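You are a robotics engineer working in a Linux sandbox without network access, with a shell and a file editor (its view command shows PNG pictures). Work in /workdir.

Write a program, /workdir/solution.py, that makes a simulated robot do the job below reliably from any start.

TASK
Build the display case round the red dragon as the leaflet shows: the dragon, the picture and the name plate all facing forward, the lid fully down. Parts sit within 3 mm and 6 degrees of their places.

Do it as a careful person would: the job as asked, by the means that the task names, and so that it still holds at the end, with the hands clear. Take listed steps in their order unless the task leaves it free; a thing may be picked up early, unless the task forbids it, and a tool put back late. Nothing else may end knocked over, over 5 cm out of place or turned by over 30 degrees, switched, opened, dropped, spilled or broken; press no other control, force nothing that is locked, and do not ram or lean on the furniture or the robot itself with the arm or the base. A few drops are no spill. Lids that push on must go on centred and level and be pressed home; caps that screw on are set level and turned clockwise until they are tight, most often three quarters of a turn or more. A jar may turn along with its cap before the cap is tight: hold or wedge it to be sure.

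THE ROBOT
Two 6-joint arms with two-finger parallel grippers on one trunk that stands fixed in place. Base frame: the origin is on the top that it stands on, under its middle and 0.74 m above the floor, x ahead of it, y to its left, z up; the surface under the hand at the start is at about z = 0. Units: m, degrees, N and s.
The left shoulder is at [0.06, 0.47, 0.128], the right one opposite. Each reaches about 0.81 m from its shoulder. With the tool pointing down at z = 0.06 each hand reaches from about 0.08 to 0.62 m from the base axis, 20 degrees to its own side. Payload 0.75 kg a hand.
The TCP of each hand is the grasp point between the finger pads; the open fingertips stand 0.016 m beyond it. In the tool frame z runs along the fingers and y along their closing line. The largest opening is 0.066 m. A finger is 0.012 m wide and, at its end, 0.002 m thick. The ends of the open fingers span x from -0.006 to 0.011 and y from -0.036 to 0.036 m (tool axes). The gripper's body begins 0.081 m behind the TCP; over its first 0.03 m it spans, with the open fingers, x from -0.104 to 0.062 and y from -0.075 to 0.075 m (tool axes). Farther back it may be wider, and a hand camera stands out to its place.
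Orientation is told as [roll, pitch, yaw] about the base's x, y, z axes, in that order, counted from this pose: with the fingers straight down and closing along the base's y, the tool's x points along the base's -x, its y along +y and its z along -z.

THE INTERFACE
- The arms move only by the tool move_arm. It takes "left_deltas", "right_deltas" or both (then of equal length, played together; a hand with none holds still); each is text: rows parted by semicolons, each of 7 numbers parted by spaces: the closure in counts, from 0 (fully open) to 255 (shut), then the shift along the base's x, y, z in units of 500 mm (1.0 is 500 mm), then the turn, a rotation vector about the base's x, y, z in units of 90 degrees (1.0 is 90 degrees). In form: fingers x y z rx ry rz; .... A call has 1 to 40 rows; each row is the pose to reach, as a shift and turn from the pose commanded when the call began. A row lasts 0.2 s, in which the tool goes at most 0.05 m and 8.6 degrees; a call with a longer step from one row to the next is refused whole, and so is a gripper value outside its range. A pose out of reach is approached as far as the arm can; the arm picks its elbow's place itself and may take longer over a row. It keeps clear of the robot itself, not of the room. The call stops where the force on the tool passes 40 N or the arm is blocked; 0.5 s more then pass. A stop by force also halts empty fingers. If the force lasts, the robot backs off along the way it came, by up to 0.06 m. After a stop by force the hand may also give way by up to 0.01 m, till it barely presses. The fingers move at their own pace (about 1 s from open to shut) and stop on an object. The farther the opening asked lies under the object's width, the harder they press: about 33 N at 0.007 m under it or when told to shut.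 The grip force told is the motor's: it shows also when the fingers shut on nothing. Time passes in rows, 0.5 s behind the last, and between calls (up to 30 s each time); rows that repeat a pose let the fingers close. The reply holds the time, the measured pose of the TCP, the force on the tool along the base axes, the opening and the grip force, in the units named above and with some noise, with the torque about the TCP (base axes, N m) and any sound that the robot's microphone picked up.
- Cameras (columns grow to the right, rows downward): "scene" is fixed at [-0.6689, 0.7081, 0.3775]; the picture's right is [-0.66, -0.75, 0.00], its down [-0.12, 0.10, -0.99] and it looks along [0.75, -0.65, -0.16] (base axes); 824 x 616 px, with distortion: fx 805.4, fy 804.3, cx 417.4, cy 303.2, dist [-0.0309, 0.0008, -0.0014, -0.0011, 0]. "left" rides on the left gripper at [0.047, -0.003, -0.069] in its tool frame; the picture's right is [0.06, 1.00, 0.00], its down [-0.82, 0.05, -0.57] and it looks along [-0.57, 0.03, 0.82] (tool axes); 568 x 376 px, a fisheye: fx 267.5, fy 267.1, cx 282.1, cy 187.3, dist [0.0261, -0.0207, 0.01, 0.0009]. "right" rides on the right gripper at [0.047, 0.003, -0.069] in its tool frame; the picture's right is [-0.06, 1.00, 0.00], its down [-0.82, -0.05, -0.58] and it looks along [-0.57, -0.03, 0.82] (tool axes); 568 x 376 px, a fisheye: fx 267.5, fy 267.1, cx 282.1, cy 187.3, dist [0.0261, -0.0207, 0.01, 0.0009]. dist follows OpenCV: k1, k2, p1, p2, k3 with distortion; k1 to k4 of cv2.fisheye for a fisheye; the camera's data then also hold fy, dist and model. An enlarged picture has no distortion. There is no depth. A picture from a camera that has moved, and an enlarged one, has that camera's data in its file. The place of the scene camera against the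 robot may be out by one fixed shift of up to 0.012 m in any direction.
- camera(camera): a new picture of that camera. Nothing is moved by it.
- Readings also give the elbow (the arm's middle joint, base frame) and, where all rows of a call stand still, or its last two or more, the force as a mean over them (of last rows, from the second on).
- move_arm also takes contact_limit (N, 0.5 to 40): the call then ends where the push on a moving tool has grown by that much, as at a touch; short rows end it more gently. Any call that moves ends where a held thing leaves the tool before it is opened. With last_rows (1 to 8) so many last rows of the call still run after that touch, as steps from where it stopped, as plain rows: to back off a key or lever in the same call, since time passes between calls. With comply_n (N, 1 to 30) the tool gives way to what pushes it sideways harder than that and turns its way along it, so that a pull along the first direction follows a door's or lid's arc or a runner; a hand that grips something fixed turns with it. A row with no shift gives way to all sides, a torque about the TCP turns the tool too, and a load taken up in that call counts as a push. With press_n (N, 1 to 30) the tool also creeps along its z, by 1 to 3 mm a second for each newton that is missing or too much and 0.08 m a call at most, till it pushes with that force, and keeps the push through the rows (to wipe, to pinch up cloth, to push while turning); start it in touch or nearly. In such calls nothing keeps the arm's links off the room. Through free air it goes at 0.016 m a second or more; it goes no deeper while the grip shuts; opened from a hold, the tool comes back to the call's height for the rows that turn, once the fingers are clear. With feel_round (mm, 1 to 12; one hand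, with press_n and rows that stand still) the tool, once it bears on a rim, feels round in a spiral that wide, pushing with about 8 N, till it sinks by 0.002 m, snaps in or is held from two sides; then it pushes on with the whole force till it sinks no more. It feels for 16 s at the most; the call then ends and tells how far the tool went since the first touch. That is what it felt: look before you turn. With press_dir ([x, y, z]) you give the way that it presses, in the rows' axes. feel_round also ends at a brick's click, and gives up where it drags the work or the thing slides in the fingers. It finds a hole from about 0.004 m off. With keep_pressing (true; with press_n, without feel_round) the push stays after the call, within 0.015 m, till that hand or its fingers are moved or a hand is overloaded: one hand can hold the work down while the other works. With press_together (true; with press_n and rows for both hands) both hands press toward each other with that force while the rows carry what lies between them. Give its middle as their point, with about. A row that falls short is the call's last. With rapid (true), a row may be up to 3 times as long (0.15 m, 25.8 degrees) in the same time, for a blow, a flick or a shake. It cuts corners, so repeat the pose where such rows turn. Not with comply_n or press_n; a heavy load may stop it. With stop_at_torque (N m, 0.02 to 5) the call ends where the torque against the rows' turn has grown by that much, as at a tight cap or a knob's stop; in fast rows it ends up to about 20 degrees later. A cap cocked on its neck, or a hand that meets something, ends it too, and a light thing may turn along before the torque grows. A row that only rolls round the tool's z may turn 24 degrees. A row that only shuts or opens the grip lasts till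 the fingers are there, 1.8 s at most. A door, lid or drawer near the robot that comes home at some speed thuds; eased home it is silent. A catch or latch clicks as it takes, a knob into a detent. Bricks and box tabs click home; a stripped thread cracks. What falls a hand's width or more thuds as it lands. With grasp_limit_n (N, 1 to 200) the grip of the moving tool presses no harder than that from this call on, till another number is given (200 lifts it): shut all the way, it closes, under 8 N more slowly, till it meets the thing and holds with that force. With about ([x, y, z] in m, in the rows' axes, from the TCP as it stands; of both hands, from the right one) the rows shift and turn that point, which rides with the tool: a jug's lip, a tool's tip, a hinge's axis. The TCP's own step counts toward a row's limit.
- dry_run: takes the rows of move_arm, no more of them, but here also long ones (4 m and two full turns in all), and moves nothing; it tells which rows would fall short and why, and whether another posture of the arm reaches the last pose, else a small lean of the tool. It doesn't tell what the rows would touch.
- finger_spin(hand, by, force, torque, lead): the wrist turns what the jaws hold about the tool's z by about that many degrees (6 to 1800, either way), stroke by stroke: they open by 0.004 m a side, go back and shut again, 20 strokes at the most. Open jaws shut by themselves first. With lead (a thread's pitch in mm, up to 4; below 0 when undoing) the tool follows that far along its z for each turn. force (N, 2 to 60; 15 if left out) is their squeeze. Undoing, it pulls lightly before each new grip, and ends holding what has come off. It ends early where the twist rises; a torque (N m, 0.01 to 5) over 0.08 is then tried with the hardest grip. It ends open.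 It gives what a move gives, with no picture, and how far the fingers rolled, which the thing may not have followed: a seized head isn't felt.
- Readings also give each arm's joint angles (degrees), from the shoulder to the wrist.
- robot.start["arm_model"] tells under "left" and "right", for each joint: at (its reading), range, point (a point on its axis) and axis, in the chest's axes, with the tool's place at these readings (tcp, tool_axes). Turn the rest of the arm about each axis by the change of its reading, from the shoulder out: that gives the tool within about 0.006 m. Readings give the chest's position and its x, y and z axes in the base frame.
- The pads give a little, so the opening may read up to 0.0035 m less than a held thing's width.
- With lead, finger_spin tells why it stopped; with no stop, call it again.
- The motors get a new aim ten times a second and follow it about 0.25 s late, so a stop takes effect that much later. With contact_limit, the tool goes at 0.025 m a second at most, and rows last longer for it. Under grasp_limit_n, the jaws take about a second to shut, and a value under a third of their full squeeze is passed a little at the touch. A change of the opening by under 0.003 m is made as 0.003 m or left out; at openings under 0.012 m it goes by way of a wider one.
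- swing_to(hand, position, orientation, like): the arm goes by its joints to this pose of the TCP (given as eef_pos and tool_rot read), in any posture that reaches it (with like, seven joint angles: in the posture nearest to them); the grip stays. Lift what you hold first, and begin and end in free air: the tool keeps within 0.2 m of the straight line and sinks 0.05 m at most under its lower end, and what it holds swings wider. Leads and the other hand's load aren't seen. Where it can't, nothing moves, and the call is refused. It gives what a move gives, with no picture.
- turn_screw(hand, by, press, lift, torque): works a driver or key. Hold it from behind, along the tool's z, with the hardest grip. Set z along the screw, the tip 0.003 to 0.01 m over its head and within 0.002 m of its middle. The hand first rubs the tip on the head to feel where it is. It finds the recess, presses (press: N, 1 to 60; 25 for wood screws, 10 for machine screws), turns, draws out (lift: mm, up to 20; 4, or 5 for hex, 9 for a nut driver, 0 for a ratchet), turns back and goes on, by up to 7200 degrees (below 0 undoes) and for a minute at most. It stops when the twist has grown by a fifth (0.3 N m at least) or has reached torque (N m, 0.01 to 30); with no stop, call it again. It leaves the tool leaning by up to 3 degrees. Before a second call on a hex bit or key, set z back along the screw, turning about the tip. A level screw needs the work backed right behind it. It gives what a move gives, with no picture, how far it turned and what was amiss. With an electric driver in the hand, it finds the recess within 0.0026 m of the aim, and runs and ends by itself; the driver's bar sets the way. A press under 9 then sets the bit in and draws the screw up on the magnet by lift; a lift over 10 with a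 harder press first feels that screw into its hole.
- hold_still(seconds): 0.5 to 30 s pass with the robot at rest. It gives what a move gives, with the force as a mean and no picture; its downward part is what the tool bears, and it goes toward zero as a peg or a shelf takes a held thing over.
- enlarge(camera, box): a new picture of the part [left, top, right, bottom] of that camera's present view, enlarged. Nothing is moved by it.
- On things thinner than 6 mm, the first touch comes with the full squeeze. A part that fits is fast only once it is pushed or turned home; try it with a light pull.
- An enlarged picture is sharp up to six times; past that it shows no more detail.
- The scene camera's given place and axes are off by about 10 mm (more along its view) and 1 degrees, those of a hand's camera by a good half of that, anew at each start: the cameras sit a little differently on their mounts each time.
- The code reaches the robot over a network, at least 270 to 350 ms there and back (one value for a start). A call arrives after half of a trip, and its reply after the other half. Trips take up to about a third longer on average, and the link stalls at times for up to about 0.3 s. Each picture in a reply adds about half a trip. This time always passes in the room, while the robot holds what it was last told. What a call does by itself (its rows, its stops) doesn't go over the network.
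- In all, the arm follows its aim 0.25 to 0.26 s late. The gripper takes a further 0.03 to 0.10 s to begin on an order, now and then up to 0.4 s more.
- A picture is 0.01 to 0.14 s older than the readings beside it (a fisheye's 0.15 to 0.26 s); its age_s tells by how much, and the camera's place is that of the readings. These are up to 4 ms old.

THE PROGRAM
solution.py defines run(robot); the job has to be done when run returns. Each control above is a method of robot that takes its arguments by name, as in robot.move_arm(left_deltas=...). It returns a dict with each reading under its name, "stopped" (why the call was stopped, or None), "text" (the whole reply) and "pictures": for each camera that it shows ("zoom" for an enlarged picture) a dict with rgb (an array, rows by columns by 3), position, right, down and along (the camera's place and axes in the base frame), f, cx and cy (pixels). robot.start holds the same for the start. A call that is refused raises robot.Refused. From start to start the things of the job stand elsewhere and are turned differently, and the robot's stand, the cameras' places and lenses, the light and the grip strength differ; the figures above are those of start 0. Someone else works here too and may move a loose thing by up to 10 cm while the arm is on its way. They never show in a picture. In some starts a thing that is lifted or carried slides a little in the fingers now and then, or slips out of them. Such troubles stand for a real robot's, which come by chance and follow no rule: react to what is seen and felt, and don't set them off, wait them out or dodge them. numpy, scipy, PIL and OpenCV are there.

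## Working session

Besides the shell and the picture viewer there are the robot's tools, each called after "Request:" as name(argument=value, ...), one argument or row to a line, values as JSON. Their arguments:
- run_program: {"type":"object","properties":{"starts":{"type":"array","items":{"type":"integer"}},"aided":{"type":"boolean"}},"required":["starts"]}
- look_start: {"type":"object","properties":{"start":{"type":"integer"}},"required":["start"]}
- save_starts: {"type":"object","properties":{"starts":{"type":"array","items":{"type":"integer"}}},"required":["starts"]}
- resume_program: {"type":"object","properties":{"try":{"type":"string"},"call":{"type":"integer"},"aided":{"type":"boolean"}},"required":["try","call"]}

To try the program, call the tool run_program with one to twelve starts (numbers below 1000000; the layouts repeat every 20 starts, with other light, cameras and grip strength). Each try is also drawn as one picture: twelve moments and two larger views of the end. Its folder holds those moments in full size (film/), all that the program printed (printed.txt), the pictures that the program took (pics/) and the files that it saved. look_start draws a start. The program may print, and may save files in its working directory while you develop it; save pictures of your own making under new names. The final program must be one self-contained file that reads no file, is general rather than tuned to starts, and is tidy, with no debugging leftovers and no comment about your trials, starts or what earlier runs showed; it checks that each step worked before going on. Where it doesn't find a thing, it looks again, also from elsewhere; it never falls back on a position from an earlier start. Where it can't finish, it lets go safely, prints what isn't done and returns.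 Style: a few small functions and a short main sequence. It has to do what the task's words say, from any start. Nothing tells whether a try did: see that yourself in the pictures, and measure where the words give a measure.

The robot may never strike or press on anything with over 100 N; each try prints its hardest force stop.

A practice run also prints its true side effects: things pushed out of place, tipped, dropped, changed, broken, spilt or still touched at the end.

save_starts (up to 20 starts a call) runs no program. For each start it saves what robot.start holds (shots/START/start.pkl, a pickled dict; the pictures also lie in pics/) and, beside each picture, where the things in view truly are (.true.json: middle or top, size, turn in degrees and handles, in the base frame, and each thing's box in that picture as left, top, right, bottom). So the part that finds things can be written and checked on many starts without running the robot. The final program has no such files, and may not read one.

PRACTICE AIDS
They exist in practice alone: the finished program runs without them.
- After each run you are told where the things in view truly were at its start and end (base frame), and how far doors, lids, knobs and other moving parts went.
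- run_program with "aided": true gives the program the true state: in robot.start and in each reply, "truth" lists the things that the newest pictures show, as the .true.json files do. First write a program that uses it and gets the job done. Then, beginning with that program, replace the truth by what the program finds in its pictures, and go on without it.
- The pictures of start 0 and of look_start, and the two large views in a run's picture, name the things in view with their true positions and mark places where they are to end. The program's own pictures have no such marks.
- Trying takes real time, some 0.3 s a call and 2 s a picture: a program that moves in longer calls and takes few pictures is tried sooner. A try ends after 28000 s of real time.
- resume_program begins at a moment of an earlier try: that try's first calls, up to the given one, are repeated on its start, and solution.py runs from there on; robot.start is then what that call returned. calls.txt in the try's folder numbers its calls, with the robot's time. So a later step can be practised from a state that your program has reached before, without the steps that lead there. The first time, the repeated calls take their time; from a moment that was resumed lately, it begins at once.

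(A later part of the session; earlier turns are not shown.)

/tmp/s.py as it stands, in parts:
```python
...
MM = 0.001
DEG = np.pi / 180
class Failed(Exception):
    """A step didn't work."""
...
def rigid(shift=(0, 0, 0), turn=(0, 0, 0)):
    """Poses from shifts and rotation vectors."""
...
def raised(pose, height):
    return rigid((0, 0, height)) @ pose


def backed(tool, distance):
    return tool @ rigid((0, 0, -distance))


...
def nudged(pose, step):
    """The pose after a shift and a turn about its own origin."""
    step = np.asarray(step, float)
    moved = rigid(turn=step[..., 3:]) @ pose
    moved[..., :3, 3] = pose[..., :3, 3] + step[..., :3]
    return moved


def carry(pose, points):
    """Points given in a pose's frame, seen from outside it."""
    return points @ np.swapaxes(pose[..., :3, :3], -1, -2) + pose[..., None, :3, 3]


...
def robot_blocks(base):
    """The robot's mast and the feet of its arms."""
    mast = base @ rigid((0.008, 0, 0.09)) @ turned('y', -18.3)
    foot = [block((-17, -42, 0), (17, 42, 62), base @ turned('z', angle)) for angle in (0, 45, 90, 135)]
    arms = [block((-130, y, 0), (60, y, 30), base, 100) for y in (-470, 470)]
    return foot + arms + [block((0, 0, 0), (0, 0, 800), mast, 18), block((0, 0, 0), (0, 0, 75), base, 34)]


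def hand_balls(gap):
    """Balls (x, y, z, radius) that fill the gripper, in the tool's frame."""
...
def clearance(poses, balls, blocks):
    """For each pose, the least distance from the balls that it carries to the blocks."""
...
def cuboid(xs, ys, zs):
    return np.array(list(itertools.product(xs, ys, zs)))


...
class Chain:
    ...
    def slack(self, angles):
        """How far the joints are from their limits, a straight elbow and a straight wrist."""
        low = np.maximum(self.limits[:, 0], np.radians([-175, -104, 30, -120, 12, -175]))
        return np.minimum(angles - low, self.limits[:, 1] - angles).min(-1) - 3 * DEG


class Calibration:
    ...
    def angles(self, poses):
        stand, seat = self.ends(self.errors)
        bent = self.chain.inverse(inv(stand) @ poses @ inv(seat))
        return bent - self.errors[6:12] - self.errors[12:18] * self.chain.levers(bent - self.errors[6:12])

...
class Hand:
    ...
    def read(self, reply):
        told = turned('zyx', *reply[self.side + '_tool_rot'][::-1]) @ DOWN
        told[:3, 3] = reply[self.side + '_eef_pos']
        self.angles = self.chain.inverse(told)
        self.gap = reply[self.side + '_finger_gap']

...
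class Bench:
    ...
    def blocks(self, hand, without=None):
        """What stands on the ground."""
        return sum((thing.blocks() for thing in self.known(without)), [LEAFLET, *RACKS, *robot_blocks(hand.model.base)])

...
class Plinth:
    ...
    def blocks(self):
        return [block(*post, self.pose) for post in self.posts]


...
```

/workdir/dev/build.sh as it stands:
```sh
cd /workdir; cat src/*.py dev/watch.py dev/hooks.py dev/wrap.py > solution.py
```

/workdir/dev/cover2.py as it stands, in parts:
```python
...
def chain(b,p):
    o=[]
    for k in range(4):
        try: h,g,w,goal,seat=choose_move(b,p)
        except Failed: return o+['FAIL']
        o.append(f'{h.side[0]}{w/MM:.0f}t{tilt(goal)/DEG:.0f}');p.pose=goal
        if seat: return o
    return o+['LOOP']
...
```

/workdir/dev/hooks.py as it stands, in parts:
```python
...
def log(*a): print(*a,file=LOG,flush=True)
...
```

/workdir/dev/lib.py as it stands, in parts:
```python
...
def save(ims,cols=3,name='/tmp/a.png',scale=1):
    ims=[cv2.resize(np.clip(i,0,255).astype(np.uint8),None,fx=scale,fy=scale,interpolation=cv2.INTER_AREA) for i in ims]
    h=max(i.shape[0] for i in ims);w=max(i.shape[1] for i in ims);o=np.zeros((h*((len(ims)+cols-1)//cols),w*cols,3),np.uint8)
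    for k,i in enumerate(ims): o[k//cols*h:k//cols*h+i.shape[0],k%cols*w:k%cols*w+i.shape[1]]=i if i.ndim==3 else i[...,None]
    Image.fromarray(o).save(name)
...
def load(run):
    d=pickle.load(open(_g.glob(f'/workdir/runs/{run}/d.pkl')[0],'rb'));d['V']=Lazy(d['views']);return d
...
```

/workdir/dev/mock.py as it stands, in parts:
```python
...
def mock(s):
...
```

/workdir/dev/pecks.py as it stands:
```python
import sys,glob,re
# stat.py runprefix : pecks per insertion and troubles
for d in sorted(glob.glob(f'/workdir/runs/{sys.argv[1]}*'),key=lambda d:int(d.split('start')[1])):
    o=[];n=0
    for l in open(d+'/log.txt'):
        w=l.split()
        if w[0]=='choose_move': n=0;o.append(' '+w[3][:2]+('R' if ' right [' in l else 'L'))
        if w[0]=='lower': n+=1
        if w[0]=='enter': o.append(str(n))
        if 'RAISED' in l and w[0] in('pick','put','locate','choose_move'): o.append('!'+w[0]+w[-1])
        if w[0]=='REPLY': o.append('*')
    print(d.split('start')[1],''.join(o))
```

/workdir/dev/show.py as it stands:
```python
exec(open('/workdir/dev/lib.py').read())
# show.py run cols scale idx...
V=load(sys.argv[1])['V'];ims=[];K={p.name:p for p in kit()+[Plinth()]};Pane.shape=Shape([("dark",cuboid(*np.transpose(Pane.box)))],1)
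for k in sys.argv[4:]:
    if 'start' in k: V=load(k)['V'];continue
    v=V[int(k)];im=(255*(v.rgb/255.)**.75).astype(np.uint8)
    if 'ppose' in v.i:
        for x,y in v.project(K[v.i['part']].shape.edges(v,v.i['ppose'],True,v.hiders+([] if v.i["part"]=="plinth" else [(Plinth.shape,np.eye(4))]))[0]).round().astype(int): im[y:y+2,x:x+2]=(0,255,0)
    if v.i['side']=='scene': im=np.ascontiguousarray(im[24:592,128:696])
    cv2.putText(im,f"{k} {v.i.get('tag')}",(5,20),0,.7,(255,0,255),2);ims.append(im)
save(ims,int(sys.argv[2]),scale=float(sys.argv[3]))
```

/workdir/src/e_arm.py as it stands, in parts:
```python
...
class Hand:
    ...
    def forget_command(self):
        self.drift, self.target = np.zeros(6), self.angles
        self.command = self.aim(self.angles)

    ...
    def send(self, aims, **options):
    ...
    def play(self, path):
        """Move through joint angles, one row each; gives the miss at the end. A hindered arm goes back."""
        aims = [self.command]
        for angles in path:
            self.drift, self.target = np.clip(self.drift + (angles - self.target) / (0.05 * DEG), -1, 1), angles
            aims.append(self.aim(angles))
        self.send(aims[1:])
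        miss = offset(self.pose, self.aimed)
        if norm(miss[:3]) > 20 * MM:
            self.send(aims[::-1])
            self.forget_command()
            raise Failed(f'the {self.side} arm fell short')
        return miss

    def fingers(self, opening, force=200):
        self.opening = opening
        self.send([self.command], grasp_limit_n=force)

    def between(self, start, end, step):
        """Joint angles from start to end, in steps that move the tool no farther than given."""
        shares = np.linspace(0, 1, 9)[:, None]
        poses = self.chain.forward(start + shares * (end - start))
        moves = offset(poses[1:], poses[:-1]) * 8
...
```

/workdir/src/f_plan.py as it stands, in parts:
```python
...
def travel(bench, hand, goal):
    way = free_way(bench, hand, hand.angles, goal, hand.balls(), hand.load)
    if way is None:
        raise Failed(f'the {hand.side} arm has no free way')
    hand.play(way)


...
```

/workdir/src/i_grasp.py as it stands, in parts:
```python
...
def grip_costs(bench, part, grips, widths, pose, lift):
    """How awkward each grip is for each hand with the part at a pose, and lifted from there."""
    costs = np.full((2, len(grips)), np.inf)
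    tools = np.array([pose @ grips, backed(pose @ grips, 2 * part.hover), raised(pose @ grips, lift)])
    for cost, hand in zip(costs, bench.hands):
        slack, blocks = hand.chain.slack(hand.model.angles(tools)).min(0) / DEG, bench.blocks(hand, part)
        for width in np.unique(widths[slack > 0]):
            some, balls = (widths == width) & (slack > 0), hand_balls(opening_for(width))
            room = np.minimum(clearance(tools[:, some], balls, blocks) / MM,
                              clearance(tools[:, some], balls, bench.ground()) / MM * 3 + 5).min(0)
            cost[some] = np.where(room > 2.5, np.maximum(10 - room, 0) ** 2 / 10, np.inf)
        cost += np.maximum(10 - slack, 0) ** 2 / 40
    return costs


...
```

```bash
cd /workdir; sh dev/lg 061_start3 | grep -e 'choose_move' -e 'RAISED' -e 'locate.*name' | cut -c1-170 | tail -n +8
```

```text
 H RAISED Failed('the name plate is not in the fingers') call 190 v 66
 put RAISED Failed('the name plate is not in the fingers') call 190 v 66
 locate c207 v74 name plate [-149.6 62.5 11.5 84.1 -90 111.7]
 choose_move c211 v76 name plate left [-1 0 11.3 0 80 0 ] 0.056 [-105 -40 11.5 30 -90 0 ] 0.0
 travel RAISED Failed('the left arm was stopped: stopped in row 6 (left hand): the held thing left the tool; the commanded pose is now the measured one') call 225 v 80
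 put RAISED Failed('the left arm was stopped: stopped in row 6 (left hand): the held thing left the tool; the commanded pose is now the measured one') call 225 v 80
 H RAISED Failed('the name plate is not in the fingers') call 225 v 80
 locate c234 v84 name plate [-160.7 61.3 3.8 8.8 -69.9 -179.4]
 choose_move c238 v86 name plate left [-0.8 0 10.9 0 50 0 ] 0.056 [-50 -160 8 0 0 150] 0.0
 L RAISED Failed('the name plate is no longer where it was') call 240 v 87
 pick RAISED Failed('the name plate is no longer where it was') call 240 v 87
 locate c247 v91 name plate [-238.7 121.2 2.4 -0.4 -86.9 -173 ]
 choose_move c251 v93 name plate left [-0.9 0 11 0 60 0 ] 0.056 [-105 40 11.5 0 -90 0 ] 0.0
 travel RAISED Failed('the left arm was stopped: stopped in row 4 (left hand): the held thing left the tool; the commanded pose is now the measured one') call 269 v 97
 put RAISED Failed('the left arm was stopped: stopped in row 4 (left hand): the held thing left the tool; the commanded pose is now the measured one') call 269 v 97
 H RAISED Failed('the name plate is not in the fingers') call 269 v 97
 locate c278 v101 name plate [-246.6 122.9 1.7 6 -88.1 178.7]
 choose_move c282 v103 name plate left [-0.8 0 10.9 0 50 0 ] 0.056 [-115 60 8 0 0 150] 0.0
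 locate c325 v113 name plate [-115.3 58.6 8 0 -0 149.2]
 choose_move c329 v115 name plate right [0.3 0 10.6 0 -20 0 ] 0.056 [-66 0.1 31 0 -0 -0.1] 0.007
 pick RAISED Failed('the right arm fell short') call 340 v 117
 travel RAISED Failed('the right arm fell short') call 344 v 117
 inspect RAISED Failed('the right arm fell short') call 344 v 117
 locate c356 v123 name plate [-115.5 58.6 8 -0 0 149.1]
 choose_move c360 v125 name plate right [0.3 0 10.6 0 -20 0 ] 0.056 [-66 0.3 31 -0 -0 -0.1] 0.007
 pick RAISED Failed('the right arm fell short') call 370 v 127
 travel RAISED Failed('the right arm fell short') call 374 v 127
 inspect RAISED Failed('the right arm fell short') call 374 v 127
 travel RAISED Failed('the right arm fell short') call 378 v 127
 locate c398 v133 name plate [-117.2 54.2 8 0.1 1.6 149.4]
 choose_move c402 v135 name plate right [0.3 0 10.6 0 -20 0 ] 0.056 [-66 0.8 31 -0 0 -0.2] 0.007
 pick RAISED Failed('the right arm fell short') call 412 v 137
 travel RAISED Failed('the right arm fell short') call 416 v 137
 inspect RAISED Failed('the right arm fell short') call 416 v 137
 travel RAISED Failed('the right arm fell short') call 420 v 137
 travel RAISED Failed('move_arm was refused: row 1 steps farther than a row can; nothing moved') call 430 v 141
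 locate c444 v149 name plate [-116.8 54 8 -0 0 151.4]
 choose_move c448 v151 name plate left [0 0 9 0 -0 90] 0.007 [-65.8 1.5 31 0 0 -0.5] 0.007
 locate c489 v162 name plate [-64.4 0.8 30.7 0.1 -2.3 -0.1]
```

```bash
cd /workdir; sh dev/lg 061_start3 | awk '/choose_move c329/{f=1} f{print; if(++n>16) exit}' | cut -c1-200; sed -n '330,346p' runs/061_start3/calls.txt | cut -c1-260; python dev/show.py 061_start3 3 0.7 116 117 127; cat dev/watch.py
```

```text
 choose_move c329 v115 name plate right [0.3 0 10.6 0 -20 0 ] 0.056 [-66 0.1 31 0 -0 -0.1] 0.007
 travel c330 v115 [-2 -0 -1]
 travel c331 v115 [3 1 4]
 L c332 v116 loc1 j1.1 m0.79 [-115.4 58.7 8.4 -0.1 -0.4 149.4] 
 settle 4.4,0.7,3.6 1.2,0.8,3.8
 L c337 v117 loc1 j0.8 m0.78 [-115.4 58.7 8.4 -0.1 -0.3 149.4] 
 pick RAISED Failed('the right arm fell short') call 340 v 117
 travel RAISED Failed('the right arm fell short') call 344 v 117
 inspect RAISED Failed('the right arm fell short') call 344 v 117
 travel c346 v117 [-3 -2 -11]
 inspect c356 v123 name plate True [-116 58 20] m0.59 [-115.5 58.6 8 -0 0 149.1] 
 locate c356 v123 name plate [-115.5 58.6 8 -0 0 149.1]
 inspect c360 v125 plinth True [10 0 36] m0.59 [0 0.1 -0 -0 -0 -0.1] 
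 locate c360 v125 plinth [0 0.1 -0 -0 -0 -0.1]
 choose_move c360 v125 name plate right [0.3 0 10.6 0 -20 0 ] 0.056 [-66 0.3 31 -0 -0 -0.1] 0.007
 travel c361 v125 [-1 -0 1]
 travel c362 v125 [-2 -3 -8]
330 640.6 s move_arm
331 649.6 s move_arm
332 649.9 s enlarge
333 652.0 s move_arm
334 653.0 s move_arm
335 655.1 s move_arm
336 656.1 s move_arm
337 656.4 s enlarge
338 658.5 s move_arm
339 659.5 s move_arm
340 660.7 s move_arm
341 669.7 s move_arm
342 671.0 s move_arm
343 679.8 s move_arm
344 681.2 s move_arm
345 690.2 s move_arm
346 691.6 s move_arm
import pickle
class Watch:
    """dev wrapper: keeps truth, logs odd replies, scene close-ups"""
    def __init__(s,robot):
        s.robot=robot;s.start=robot.start;s.Refused=robot.Refused;s.truth=robot.start.get('truth',[]);s.rec=[];s.last=None;s.n=0
        b=[t for t in s.truth if t['name']=='work board'];s.B=np.array(b[0]['centre'])*[1,1,0] if b else None
    def __getattr__(s,n):
        def f(**k):
            r=getattr(s.robot,n)(**k);s.last=r;s.n+=1
            if r.get('truth'): s.truth=r['truth']
            for key in r:
                if 'reach' in key or 'sound' in key or 'heard' in key: log('REPLY',s.n,key,r[key])
            return r
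        return f
    def scene(s,point,radius,tag=''):
        p=s.start['pictures']['scene'];l=carry(inv(camera_pose(p)),(np.array(point)+s.B)[None])[0]
        c=np.array([p['cx'],p['cy']])+p['f']*l[:2]/l[2];h=max(p['f']*radius/l[2],52)*np.array([1.33,1])
        c=np.clip(c,h,np.array([824,616])-h)
        z=s.enlarge(camera='scene',box=[int(x) for x in (*(c-h),*(c+h))])['pictures']['zoom']
        s.keep(View(z,rigid(-s.B)@camera_pose(z)),tag=tag,side='scene')
    def keep(s,v,**i):
        s.rec.append(dict(i,rgb=v.rgb.astype(np.uint8),f=v.focal,cx=v.centre[0],cy=v.centre[1],pose=v.pose,located=getattr(v,'located',None),truth=s.truth))

    def own(s,h,v,tag): s.keep(v,tag=tag,side=h.side,tool=h.pose,gap=h.gap,hold=h.hold)
    def dump(s): pickle.dump(dict(B=s.B,views=s.rec),open('d.pkl','wb'))
U6=np.repeat([MM,DEG],3);np.set_printoptions(precision=2,suppress=True,linewidth=200)
```

View /tmp/a.png

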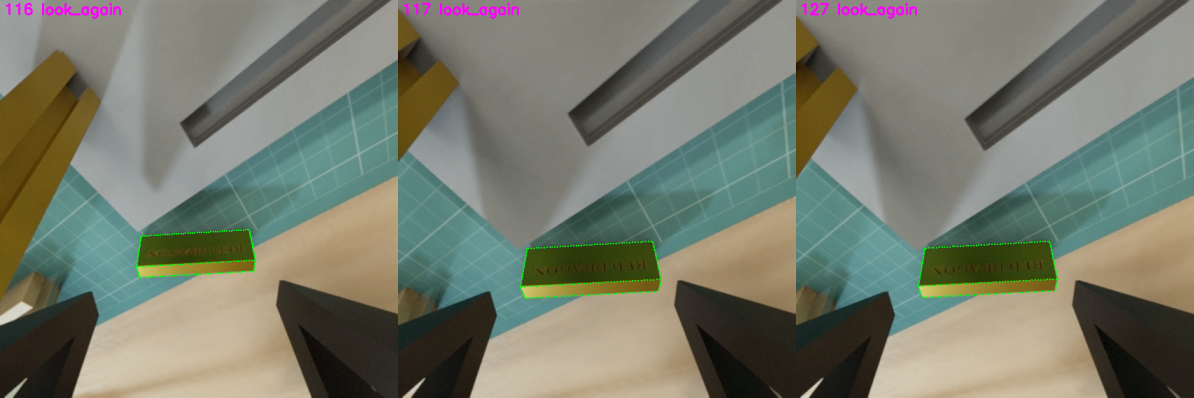

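```bash
cd /workdir && ls runs/061_start3/film; grep REPLY runs/061_start3/log.txt | cut -c1-250 | head; python - <<'E'
__name__='x'
exec(open('/workdir/dev/mock.py').read())
d=load('061_start3');b=mock(3);h=b.hands[1]
for k in (116,117,127):
    T=d['views'][k]['tool'];print(T[:3,3]/MM,h.model.angles(T)/DEG,h.chain.slack(h.model.angles(T))/DEG)
T=d['views'][117]['tool']@rigid((0,0,24*MM));print(h.model.angles(T)/DEG,h.chain.limits.T/DEG)
for p in b.parts[2:6]: print(p.name,clearance(T,hand_balls(.066),p.blocks())/MM)
print(clearance(T,hand_balls(.066),b.plinth.blocks())/MM,clearance(T,hand_balls(.066),robot_blocks(h.model.base))/MM)
import glob
fs=sorted(glob.glob('runs/061_start3/film/*.png'))[7:11]
save([np.array(Image.open(f).convert('RGB')) for f in fs],2,scale=.8)
E
```

```text
00_0s.png
01_47s.png
02_81s.png
03_126s.png
04_167s.png
05_238s.png
06_297s.png
07_427s.png
08_561s.png
09_777s.png
10_921s.png
11_1068s.png
[-97.07  50.91  82.41] [ 63.27  40.05  59.44  20.52  78.64 -89.63] 26.438045572748674
[-105.43   54.92   60.25] [ 64.07  41.42  61.38  21.33  75.67 -90.33] 25.57538712561754
[-104.61   54.09   61.02] [ 63.66  41.44  61.39  22.18  75.97 -91.04] 25.55508448666287
[ 64.97  43.01  62.87  21.64  72.48 -90.65] [[-175. -104.    2. -175. -105. -175.]
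 [ 175.   70.  178.  175.  126.  175.]]
backdrop 125.53712785243987
left pane 70.97835153341293
front pane 32.26382717490196
right pane 28.47244042158127
5.002590492367745 152.50813007354736
```

View /tmp/a.png

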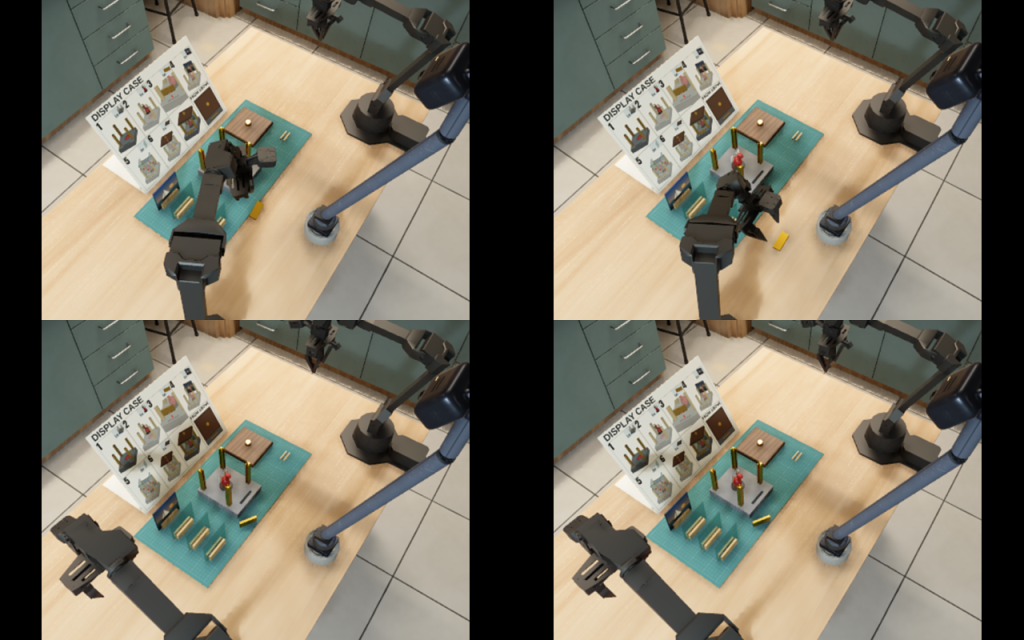

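```bash
cd /workdir && sh dev/lg 061_start3 | awk '/choose_move c360/{f=1} f{print; if(++n>34) exit}' | grep -e settle -e travel | cut -c1-120; python - <<'E'
__name__='x'
exec(open('/workdir/dev/mock.py').read())
d=load('061_start3');b=mock(3);h=b.hands[1]
for k in (116,117,127,137):
    T=d['views'][k]['tool']
    print(k,[carry(inv(T),np.array([[10+x,y,138]])*MM)[0].round(3)/MM for x,y in ((-49,49),(-49,-49),(49,49))],clearance(T,hand_balls(.066),b.plinth.blocks())/MM)
T=d['views'][117]['tool']@rigid((0,0,24*MM))
B=hand_balls(.066);c=[clearance(T,x[None],b.plinth.blocks()) for x in B];print(B[np.argsort(c)[:3]]/MM,np.sort(c)[:3]/MM)
print(carry(inv(d['views'][117]['tool']),cuboid((-45.5,-32.5),(42.5,55.5),[138])*MM)/MM)
E
ls dev
```

```text
 travel c361 v125 [-1 -0 1]
 travel c362 v125 [-2 -3 -8]
 settle 2.2,0.3,4.6 1.9,0.3,4.7
 travel RAISED Failed('the right arm fell short') call 374 v 127
 travel RAISED Failed('the right arm fell short') call 378 v 127
 travel c388 v127 [2 -5 -12]
 travel c403 v135 [-1 -1 -0]
 travel c404 v135 [1 -3 -7]
 settle 1.5,-0.7,4.3 2.3,0.5,4.2
 travel RAISED Failed('the right arm fell short') call 416 v 137
 travel RAISED Failed('the right arm fell short') call 420 v 137
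 travel RAISED Failed('move_arm was refused: row 1 steps farther than a row can; nothing moved') call 430 v 141
 travel c434 v143 [4 -4 -15]
 travel c449 v151 [-1 1 4]
 settle 0.4,-0.6,2.5 -0.1,0.1,0.6
116 [array([ 28., -29., -69.]), array([ 75.,  55., -88.]), array([108., -80., -98.])] 4.303516924381256
117 [array([ 29., -30., -94.]), array([  75.,   54., -112.]), array([ 108.,  -80., -123.])] -3.4053133428096767
127 [array([ 27., -30., -93.]), array([  73.,   54., -112.]), array([ 105.,  -80., -124.])] -5.5268754810094824
137 [array([ 26., -34., -93.]), array([  73.,   50., -112.]), array([ 105.,  -84., -123.])] -4.859127439558505
[[  9. -32. -88.  15.]
 [ 50.   0. -78.  16.]
 [  9. -16. -88.  15.]] [ 5.    5.99 10.32]
[[ 26.5  -20.97 -93.  ]
 [ 20.32 -32.13 -90.51]
 [ 36.96 -27.63 -96.9 ]
 [ 30.78 -38.8  -94.4 ]]
an8.py
base0.py
build.sh
collect.py
cover.py
cover2.py
dragon_ba.py
exp1.py
exp10.py
exp11.py
exp2.py
exp3.py
exp4.py
exp5.py
exp6.py
exp7.py
exp8.py
exp9.py
fingers_ba.py
fingers_prep.py
held.py
hm.py
holds.py
holds2.py
holds3.py
hooks.py
lean17.py
lg
lib.py
lid_ba.py
mock.py
panes.py
pecks.py
peek.py
perr.py
pk2.py
pk3.py
pp.py
prep.py
ptop.py
recog_proto.py
reinspect.py
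rep406.py
seq.py
shapes.py
show.py
slides.py
sub.py
tile.py
tilts.py
tr.py
vt.py
watch.py
wrap.py
```

```bash
cd /workdir; cp -r src bak/src_preD2; python - <<'E'
import glob,re,numpy as np
M=[]
for f in glob.glob('runs/05[2568]*/log.txt'):
    for l in open(f):
        m=re.match(r'\s*travel c\d+ v\d+ \[(.*?)\]',l)
        if m: M.append((np.linalg.norm(np.array(m[1].split(),float)).round(1),f[5:17],l.strip()))
M.sort();print(len(M),np.percentile([m[0] for m in M],[50,90,99]));print(*M[-8:],sep='\n')
E
cat > /tmp/mk.py <<'E'
import numpy as np;np.random.seed(0)
exec(open('/workdir/dev/mock.py').read())
E
(OMP_NUM_THREADS=1 python /tmp/mk.py 0 1 2 3 4 5 6 7 8 9 > /tmp/m1a & OMP_NUM_THREADS=1 python /tmp/mk.py 10 11 12 13 14 15 16 17 18 19 > /tmp/m1b; wait)
python - <<'E'
s=open('src/i_grasp.py').read()
s=s.replace('''    tools = np.array([pose @ grips, backed(pose @ grips, 2 * part.hover), raised(pose @ grips, lift)])
''','''    way_in = [backed(pose @ grips, distance) for distance in np.linspace(0, 2 * part.hover, 5)]
    tools = np.array([*way_in, raised(pose @ grips, lift)])
''').replace('with the part at a pose, and lifted from there.','with the part at a pose: on the way in, and lifted from there.')
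open('src/i_grasp.py','w').write(s)
E
(OMP_NUM_THREADS=1 python /tmp/mk.py 0 1 2 3 4 5 6 7 8 9 > /tmp/m2a & OMP_NUM_THREADS=1 python /tmp/mk.py 10 11 12 13 14 15 16 17 18 19 > /tmp/m2b; wait); diff <(cat /tmp/m1a /tmp/m1b) <(cat /tmp/m2a /tmp/m2b)
```

```text
769 [3.    5.1   8.132]
(np.float64(8.2), '055_start307', 'travel c232 v68 [-2.  0. -8.]')
(np.float64(8.3), '052_start203', 'travel c471 v97 [-4. -2.  7.]')
(np.float64(8.3), '056_start315', 'travel c432 v92 [-1. -2. -8.]')
(np.float64(9.0), '052_start203', 'travel c405 v89 [ 0. -0. -9.]')
(np.float64(9.3), '056_start319', 'travel c452 v97 [-2.  1.  9.]')
(np.float64(9.9), '055_start305', 'travel c527 v114 [-3. -5.  8.]')
(np.float64(11.2), '056_start311', 'travel c115 v42 [ -5.   1. -10.]')
(np.float64(12.3), '055_start303', 'travel c560 v100 [-6. -4. 10.]')
10c10
< 9: dr:rw12l0 na:rw56l50->[-115.  -80.] 11s na:rw56l20 ba:lw3l12 le:lw3l0 fr:lw3l3 ri:rw3l30 li:rw22l0
---
> 9: dr:rw12l0 na:rw56l50->[-105.  -80.] 22s na:rw56l20 ba:lw3l12 le:lw3l0 fr:lw3l3 ri:rw3l30 li:rw22l0
12c12
< 11: dr:rw12l0 na:rw56l120->[-115. -180.] 11s na:rw56l50->[-115. -140.] 11s na:rw56l20 ba:lw3l12 le:lw3l0 fr:lw3l3 ri:rw3l30 li:rw22l0
---
> 11: dr:rw12l0 na:rw56l120->[-115. -180.] 23s na:rw56l50->[-105. -200.] 23s na:rw56l20 ba:lw3l12 le:lw3l0 fr:lw3l3 ri:rw3l30 li:rw22l0
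```

```bash
cd /workdir && python - <<'E'
s=open('src/e_arm.py').read()
s=s.replace('''        aims = [self.command]
        for angles in path:''','''        start, aims = self.pose, [self.command]
        for angles in path:''')
s=s.replace('''            self.send(aims[::-1])
            self.forget_command()
            raise Failed(f'the {self.side} arm fell short')
        return miss
''','''            self.send(aims[::-1])
            self.target = self.angles
            if norm((self.pose - start)[:3, 3]) > 8 * MM:
                self.forget_command()
            raise Failed(f'the {self.side} arm fell short')
        return miss

    def fly(self, path):
        """Move through free air; a wide miss there is an error of the command, and is made up for from then on."""
        miss = self.play(path)
        if norm(miss[:3]) > 7 * MM:
            self.command = nudged(self.command, 0.7 * miss)
''')
open('src/e_arm.py','w').write(s)
s=open('src/f_plan.py').read()
s=s.replace("hand.play(way)","hand.fly(way)")
open('src/f_plan.py','w').write(s)
E
grep -n "fly(" src/*.py; sed -n '424,434p' runs/061_start3/calls.txt
```

```text
src/e_arm.py:189:    def fly(self, path):
src/f_plan.py:84:    hand.fly(way)
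src/f_plan.py:147:            hand.fly(way)
424 946.2 s move_arm
425 952.8 s move_arm
426 953.1 s enlarge
427 953.6 s enlarge
428 957.4 s move_arm
429 957.7 s enlarge
430 958.2 s enlarge
431 963.1 s move_arm
432 963.4 s enlarge
433 963.9 s enlarge
434 970.6 s move_arm
```

```bash
cd /workdir && sed -i 's/        miss = self.play(path)$/        miss = self.play([self.angles, *path])/' src/e_arm.py && sed -n 172,196p src/e_arm.py && sh dev/build.sh && python -c "import solution"; rm -f log.txt
```

```text
    def play(self, path):
        """Move through joint angles, one row each; gives the miss at the end. A hindered arm goes back."""
        start, aims = self.pose, [self.command]
        for angles in path:
            self.drift, self.target = np.clip(self.drift + (angles - self.target) / (0.05 * DEG), -1, 1), angles
            aims.append(self.aim(angles))
        self.send(aims[1:])
        miss = offset(self.pose, self.aimed)
        if norm(miss[:3]) > 20 * MM:
            self.send(aims[::-1])
            self.target = self.angles
            if norm((self.pose - start)[:3, 3]) > 8 * MM:
                self.forget_command()
            raise Failed(f'the {self.side} arm fell short')
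        return miss

    def fly(self, path):
        """Move through free air; a wide miss there is an error of the command, and is made up for from then on."""
        miss = self.play([self.angles, *path])
        if norm(miss[:3]) > 7 * MM:
            self.command = nudged(self.command, 0.7 * miss)

    def fingers(self, opening, force=200):
        self.opening = opening
```

Request:
run_program(
  starts=[301,303,305,309,312,316],
  aided=true,
)

```text
start 301: the program ran to its end; ended at 840 s after 511 calls; force stops 0; side effects: none; picture: runs/062_start301/film.png
truly, at the start (base frame, m): dragon figurine middle [0.202, -0.053, 0.049], turned -61.0 degrees; name plate middle [0.127, 0.058, 0.008], turned 63.0 degrees; backdrop panel middle [0.379, 0.28, 0.058], turned -90.0 degrees; acrylic pane middle [0.319, 0.28, 0.058], turned -90.0 degrees; acrylic pane middle [0.259, 0.28, 0.058], turned -90.0 degrees; acrylic pane middle [0.199, 0.28, 0.058], turned -90.0 degrees; case lid middle [0.345, -0.09, 0.025], turned -90.0 degrees; case plinth middle [0.286, 0.095, 0.073], turned -90.0 degrees; work board middle [0.29, 0.095, 0.016], turned -90.0 degrees; display case leaflet middle [0.557, 0.113, 0.133], turned -91.0 degrees
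truly, at the end (base frame, m): dragon figurine middle [0.3, 0.093, 0.075], turned -90.0 degrees; name plate middle [0.224, 0.095, 0.043], turned -89.0 degrees; backdrop panel middle [0.349, 0.095, 0.088], turned -90.0 degrees; acrylic pane middle [0.299, 0.145, 0.088], turned 0.0 degrees; acrylic pane middle [0.249, 0.095, 0.088], turned -90.0 degrees; acrylic pane middle [0.3, 0.045, 0.088], turned 180.0 degrees; case lid middle [0.299, 0.094, 0.147], turned -90.0 degrees; case plinth middle [0.286, 0.095, 0.073], turned -90.0 degrees; work board middle [0.29, 0.095, 0.016], turned -90.0 degrees
The display case is built.

start 303: the program ran to its end; ended at 755 s after 494 calls; force stops 0; side effects: none; picture: runs/062_start303/film.png
truly, at the start (base frame, m): dragon figurine middle [0.203, -0.027, 0.049], turned 2.0 degrees; name plate middle [0.254, -0.161, 0.02], turned -117.0 degrees; backdrop panel middle [0.429, 0.18, 0.058], turned -90.0 degrees; acrylic pane middle [0.369, 0.18, 0.058], turned -90.0 degrees; acrylic pane middle [0.309, 0.18, 0.058], turned -90.0 degrees; acrylic pane middle [0.249, 0.18, 0.058], turned -90.0 degrees; case lid middle [0.395, -0.19, 0.025], turned -90.0 degrees; case plinth middle [0.336, -0.005, 0.073], turned -90.0 degrees; work board middle [0.34, -0.005, 0.016], turned -90.0 degrees; display case leaflet middle [0.6, -0.005, 0.133], turned -90.0 degrees
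truly, at the end (base frame, m): dragon figurine middle [0.35, -0.006, 0.075], turned -89.0 degrees; name plate middle [0.274, -0.005, 0.043], turned -89.0 degrees; backdrop panel middle [0.4, -0.005, 0.088], turned -90.0 degrees; acrylic pane middle [0.35, 0.045, 0.088], turned 180.0 degrees; acrylic pane middle [0.3, -0.005, 0.088], turned -90.0 degrees; acrylic pane middle [0.35, -0.055, 0.088], turned 180.0 degrees; case lid middle [0.35, -0.004, 0.147], turned 0.0 degrees
The display case is built.

start 305: the program ran to its end; ended at 856 s after 501 calls; force stops 0; side effects: none; picture: runs/062_start305/film.png
truly, at the start (base frame, m): dragon figurine middle [0.29, -0.32, 0.014], turned 174.0 degrees; name plate middle [0.206, -0.162, 0.02], turned -90.0 degrees; backdrop panel middle [0.379, 0.23, 0.058], turned -90.0 degrees; acrylic pane middle [0.319, 0.23, 0.058], turned -90.0 degrees; acrylic pane middle [0.259, 0.23, 0.058], turned -90.0 degrees; acrylic pane middle [0.199, 0.23, 0.058], turned -90.0 degrees; case lid middle [0.345, -0.14, 0.025], turned -90.0 degrees; case plinth middle [0.286, 0.045, 0.073], turned -90.0 degrees; work board middle [0.29, 0.045, 0.016], turned -90.0 degrees; display case leaflet middle [0.55, 0.045, 0.133], turned -90.0 degrees
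truly, at the end (base frame, m): dragon figurine middle [0.3, 0.044, 0.075], turned -90.0 degrees; name plate middle [0.224, 0.045, 0.043], turned -90.0 degrees; backdrop panel middle [0.35, 0.044, 0.088], turned -90.0 degrees; acrylic pane middle [0.3, 0.094, 0.088], turned 180.0 degrees; acrylic pane middle [0.25, 0.044, 0.088], turned 90.0 degrees; acrylic pane middle [0.3, -0.005, 0.088], turned 0.0 degrees; case lid middle [0.299, 0.045, 0.147], turned 180.0 degrees
The display case is built.

start 309: the program ran to its end; ended at 822 s after 505 calls; force stops 0; side effects: none; picture: runs/062_start309/film.png
truly, at the start (base frame, m): dragon figurine middle [0.12, -0.228, 0.049], turned 39.0 degrees; name plate middle [0.29, -0.315, 0.008], turned -155.0 degrees; backdrop panel middle [0.329, 0.18, 0.058], turned -90.0 degrees; acrylic pane middle [0.269, 0.18, 0.058], turned -90.0 degrees; acrylic pane middle [0.209, 0.18, 0.058], turned -90.0 degrees; acrylic pane middle [0.149, 0.18, 0.058], turned -90.0 degrees; case lid middle [0.278, -0.172, 0.025], turned 71.0 degrees; display case leaflet middle [0.496, 0.005, 0.133], turned -89.0 degrees; case plinth middle [0.236, -0.005, 0.073], turned -90.0 degrees; work board middle [0.24, -0.005, 0.016], turned -90.0 degrees
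truly, at the end (base frame, m): dragon figurine middle [0.251, -0.005, 0.075], turned -90.0 degrees; name plate middle [0.174, -0.005, 0.043], turned -89.0 degrees; backdrop panel middle [0.3, -0.005, 0.088], turned -90.0 degrees; acrylic pane middle [0.25, 0.045, 0.088], turned 0.0 degrees; acrylic pane middle [0.2, -0.005, 0.088], turned 90.0 degrees; acrylic pane middle [0.25, -0.055, 0.088], turned -180.0 degrees; case lid middle [0.249, -0.004, 0.147], turned -90.0 degrees
The display case is built.

start 312: the program ran to its end; ended at 807 s after 517 calls; force stops 0; side effects: none; picture: runs/062_start312/film.png
truly, at the start (base frame, m): dragon figurine middle [0.154, -0.16, 0.049], turned 48.0 degrees; name plate middle [0.242, -0.152, 0.02], turned -56.0 degrees; backdrop panel middle [0.379, 0.23, 0.058], turned -90.0 degrees; acrylic pane middle [0.319, 0.23, 0.058], turned -90.0 degrees; acrylic pane middle [0.259, 0.23, 0.058], turned -90.0 degrees; acrylic pane middle [0.199, 0.23, 0.058], turned -90.0 degrees; case lid middle [0.342, -0.18, 0.025], turned 97.0 degrees; case plinth middle [0.286, 0.045, 0.073], turned -90.0 degrees; work board middle [0.29, 0.045, 0.016], turned -90.0 degrees; display case leaflet middle [0.554, 0.092, 0.133], turned -90.0 degrees
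truly, at the end (base frame, m): dragon figurine middle [0.301, 0.044, 0.075], turned -90.0 degrees; name plate middle [0.224, 0.045, 0.043], turned -90.0 degrees; backdrop panel middle [0.35, 0.044, 0.088], turned -90.0 degrees; acrylic pane middle [0.3, 0.094, 0.088], turned 180.0 degrees; acrylic pane middle [0.25, 0.044, 0.088], turned 90.0 degrees; acrylic pane middle [0.3, -0.005, 0.088], turned 0.0 degrees; case lid middle [0.301, 0.045, 0.147], turned -90.0 degrees
The display case is built.

start 316: the program ran to its end; ended at 698 s after 451 calls; force stops 0; side effects: none; picture: runs/062_start316/film.png
truly, at the start (base frame, m): dragon figurine middle [0.169, -0.182, 0.049], turned 173.0 degrees; name plate middle [0.142, -0.092, 0.018], turned 158.0 degrees; backdrop panel middle [0.379, 0.23, 0.058], turned -90.0 degrees; acrylic pane middle [0.319, 0.23, 0.058], turned -90.0 degrees; acrylic pane middle [0.259, 0.23, 0.058], turned -90.0 degrees; acrylic pane middle [0.199, 0.23, 0.058], turned -90.0 degrees; case lid middle [0.35, -0.168, 0.025], turned -80.0 degrees; case plinth middle [0.286, 0.045, 0.073], turned -90.0 degrees; display case leaflet middle [0.553, -0.006, 0.133], turned -90.0 degrees; work board middle [0.29, 0.045, 0.016], turned -90.0 degrees
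truly, at the end (base frame, m): dragon figurine middle [0.302, 0.044, 0.075], turned -90.0 degrees; name plate middle [0.224, 0.045, 0.043], turned -90.0 degrees; backdrop panel middle [0.351, 0.045, 0.088], turned -90.0 degrees; acrylic pane middle [0.3, 0.095, 0.088], turned 180.0 degrees; acrylic pane middle [0.25, 0.045, 0.088], turned 90.0 degrees; acrylic pane middle [0.3, -0.005, 0.088], turned -180.0 degrees; case lid middle [0.3, 0.045, 0.147], turned 180.0 degrees
The display case is built.
```

```bash
cd /workdir; python - <<'E'
exec(open('/workdir/dev/lib.py').read())
d=load('062_start301');last=None
for k,i in enumerate(d['views']):
    t=[(tuple(t['centre']),t['yaw']) for t in i['truth'] if t['name'] in('work board',)]
    if t and t!=last: print(k,i.get('tag'),i.get('part'),t);last=t
E
python dev/pecks.py 062 2>&1 | tail -12 | cut -c1-200
cat src/*.py > /tmp/s.py; awk 'length>120' /tmp/s.py; python - <<'E'
import ast,re,collections
s=open('/tmp/s.py').read();t=ast.parse(s)
c=collections.Counter(re.findall(r'[A-Za-z_]\w*',s))
names=[n.name for n in ast.walk(t) if isinstance(n,(ast.FunctionDef,ast.ClassDef))]+[n.id for n in ast.walk(t) if isinstance(n,ast.Name)]+[n.attr for n in ast.walk(t) if isinstance(n,ast.Attribute) and isinstance(n.ctx,ast.Store)]
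print('unused',[n for n in set(names) if c[n]<2]);print(len(s.splitlines()),'truth' in s,'open(' in s)
E
```

```text
0 calibrate None [((0.29, 0.095, 0.016), -90.0)]
301  drL1 naR naR1 baL3 leL3 frL2 riL2 liL1
303  drR1 naR1 baL3 leL2 frL2 riR2 liR1
305  drR1 naR1 baL2 leL3 frL2 riL2 liR2
309  drR1 naR naR2 baL2 leL3 frL2 riR2 liR1
312  drR4 naR1 baL2 leL2 frL2 riL2 liR1
316  drR1 naR1 baL2 leL2 frL2 riL2 liR1
unused ['getattr', 'bool', 'Exception']
1515 False False
```

```bash
cd /workdir && cat src/*.py > solution.py && cp solution.py bak/final_D.py && python -c "import solution" && tail -c 300 solution.py
```

```text
)
            left.remove(part)
        print('The display case is built.')
    except Failed as trouble:
        print(f'Stopped: {trouble}. Not in place: {", ".join(part.name for part in left)}.')
    for hand in bench.hands:
        with contextlib.suppress(Failed):
            park(bench, hand)
```

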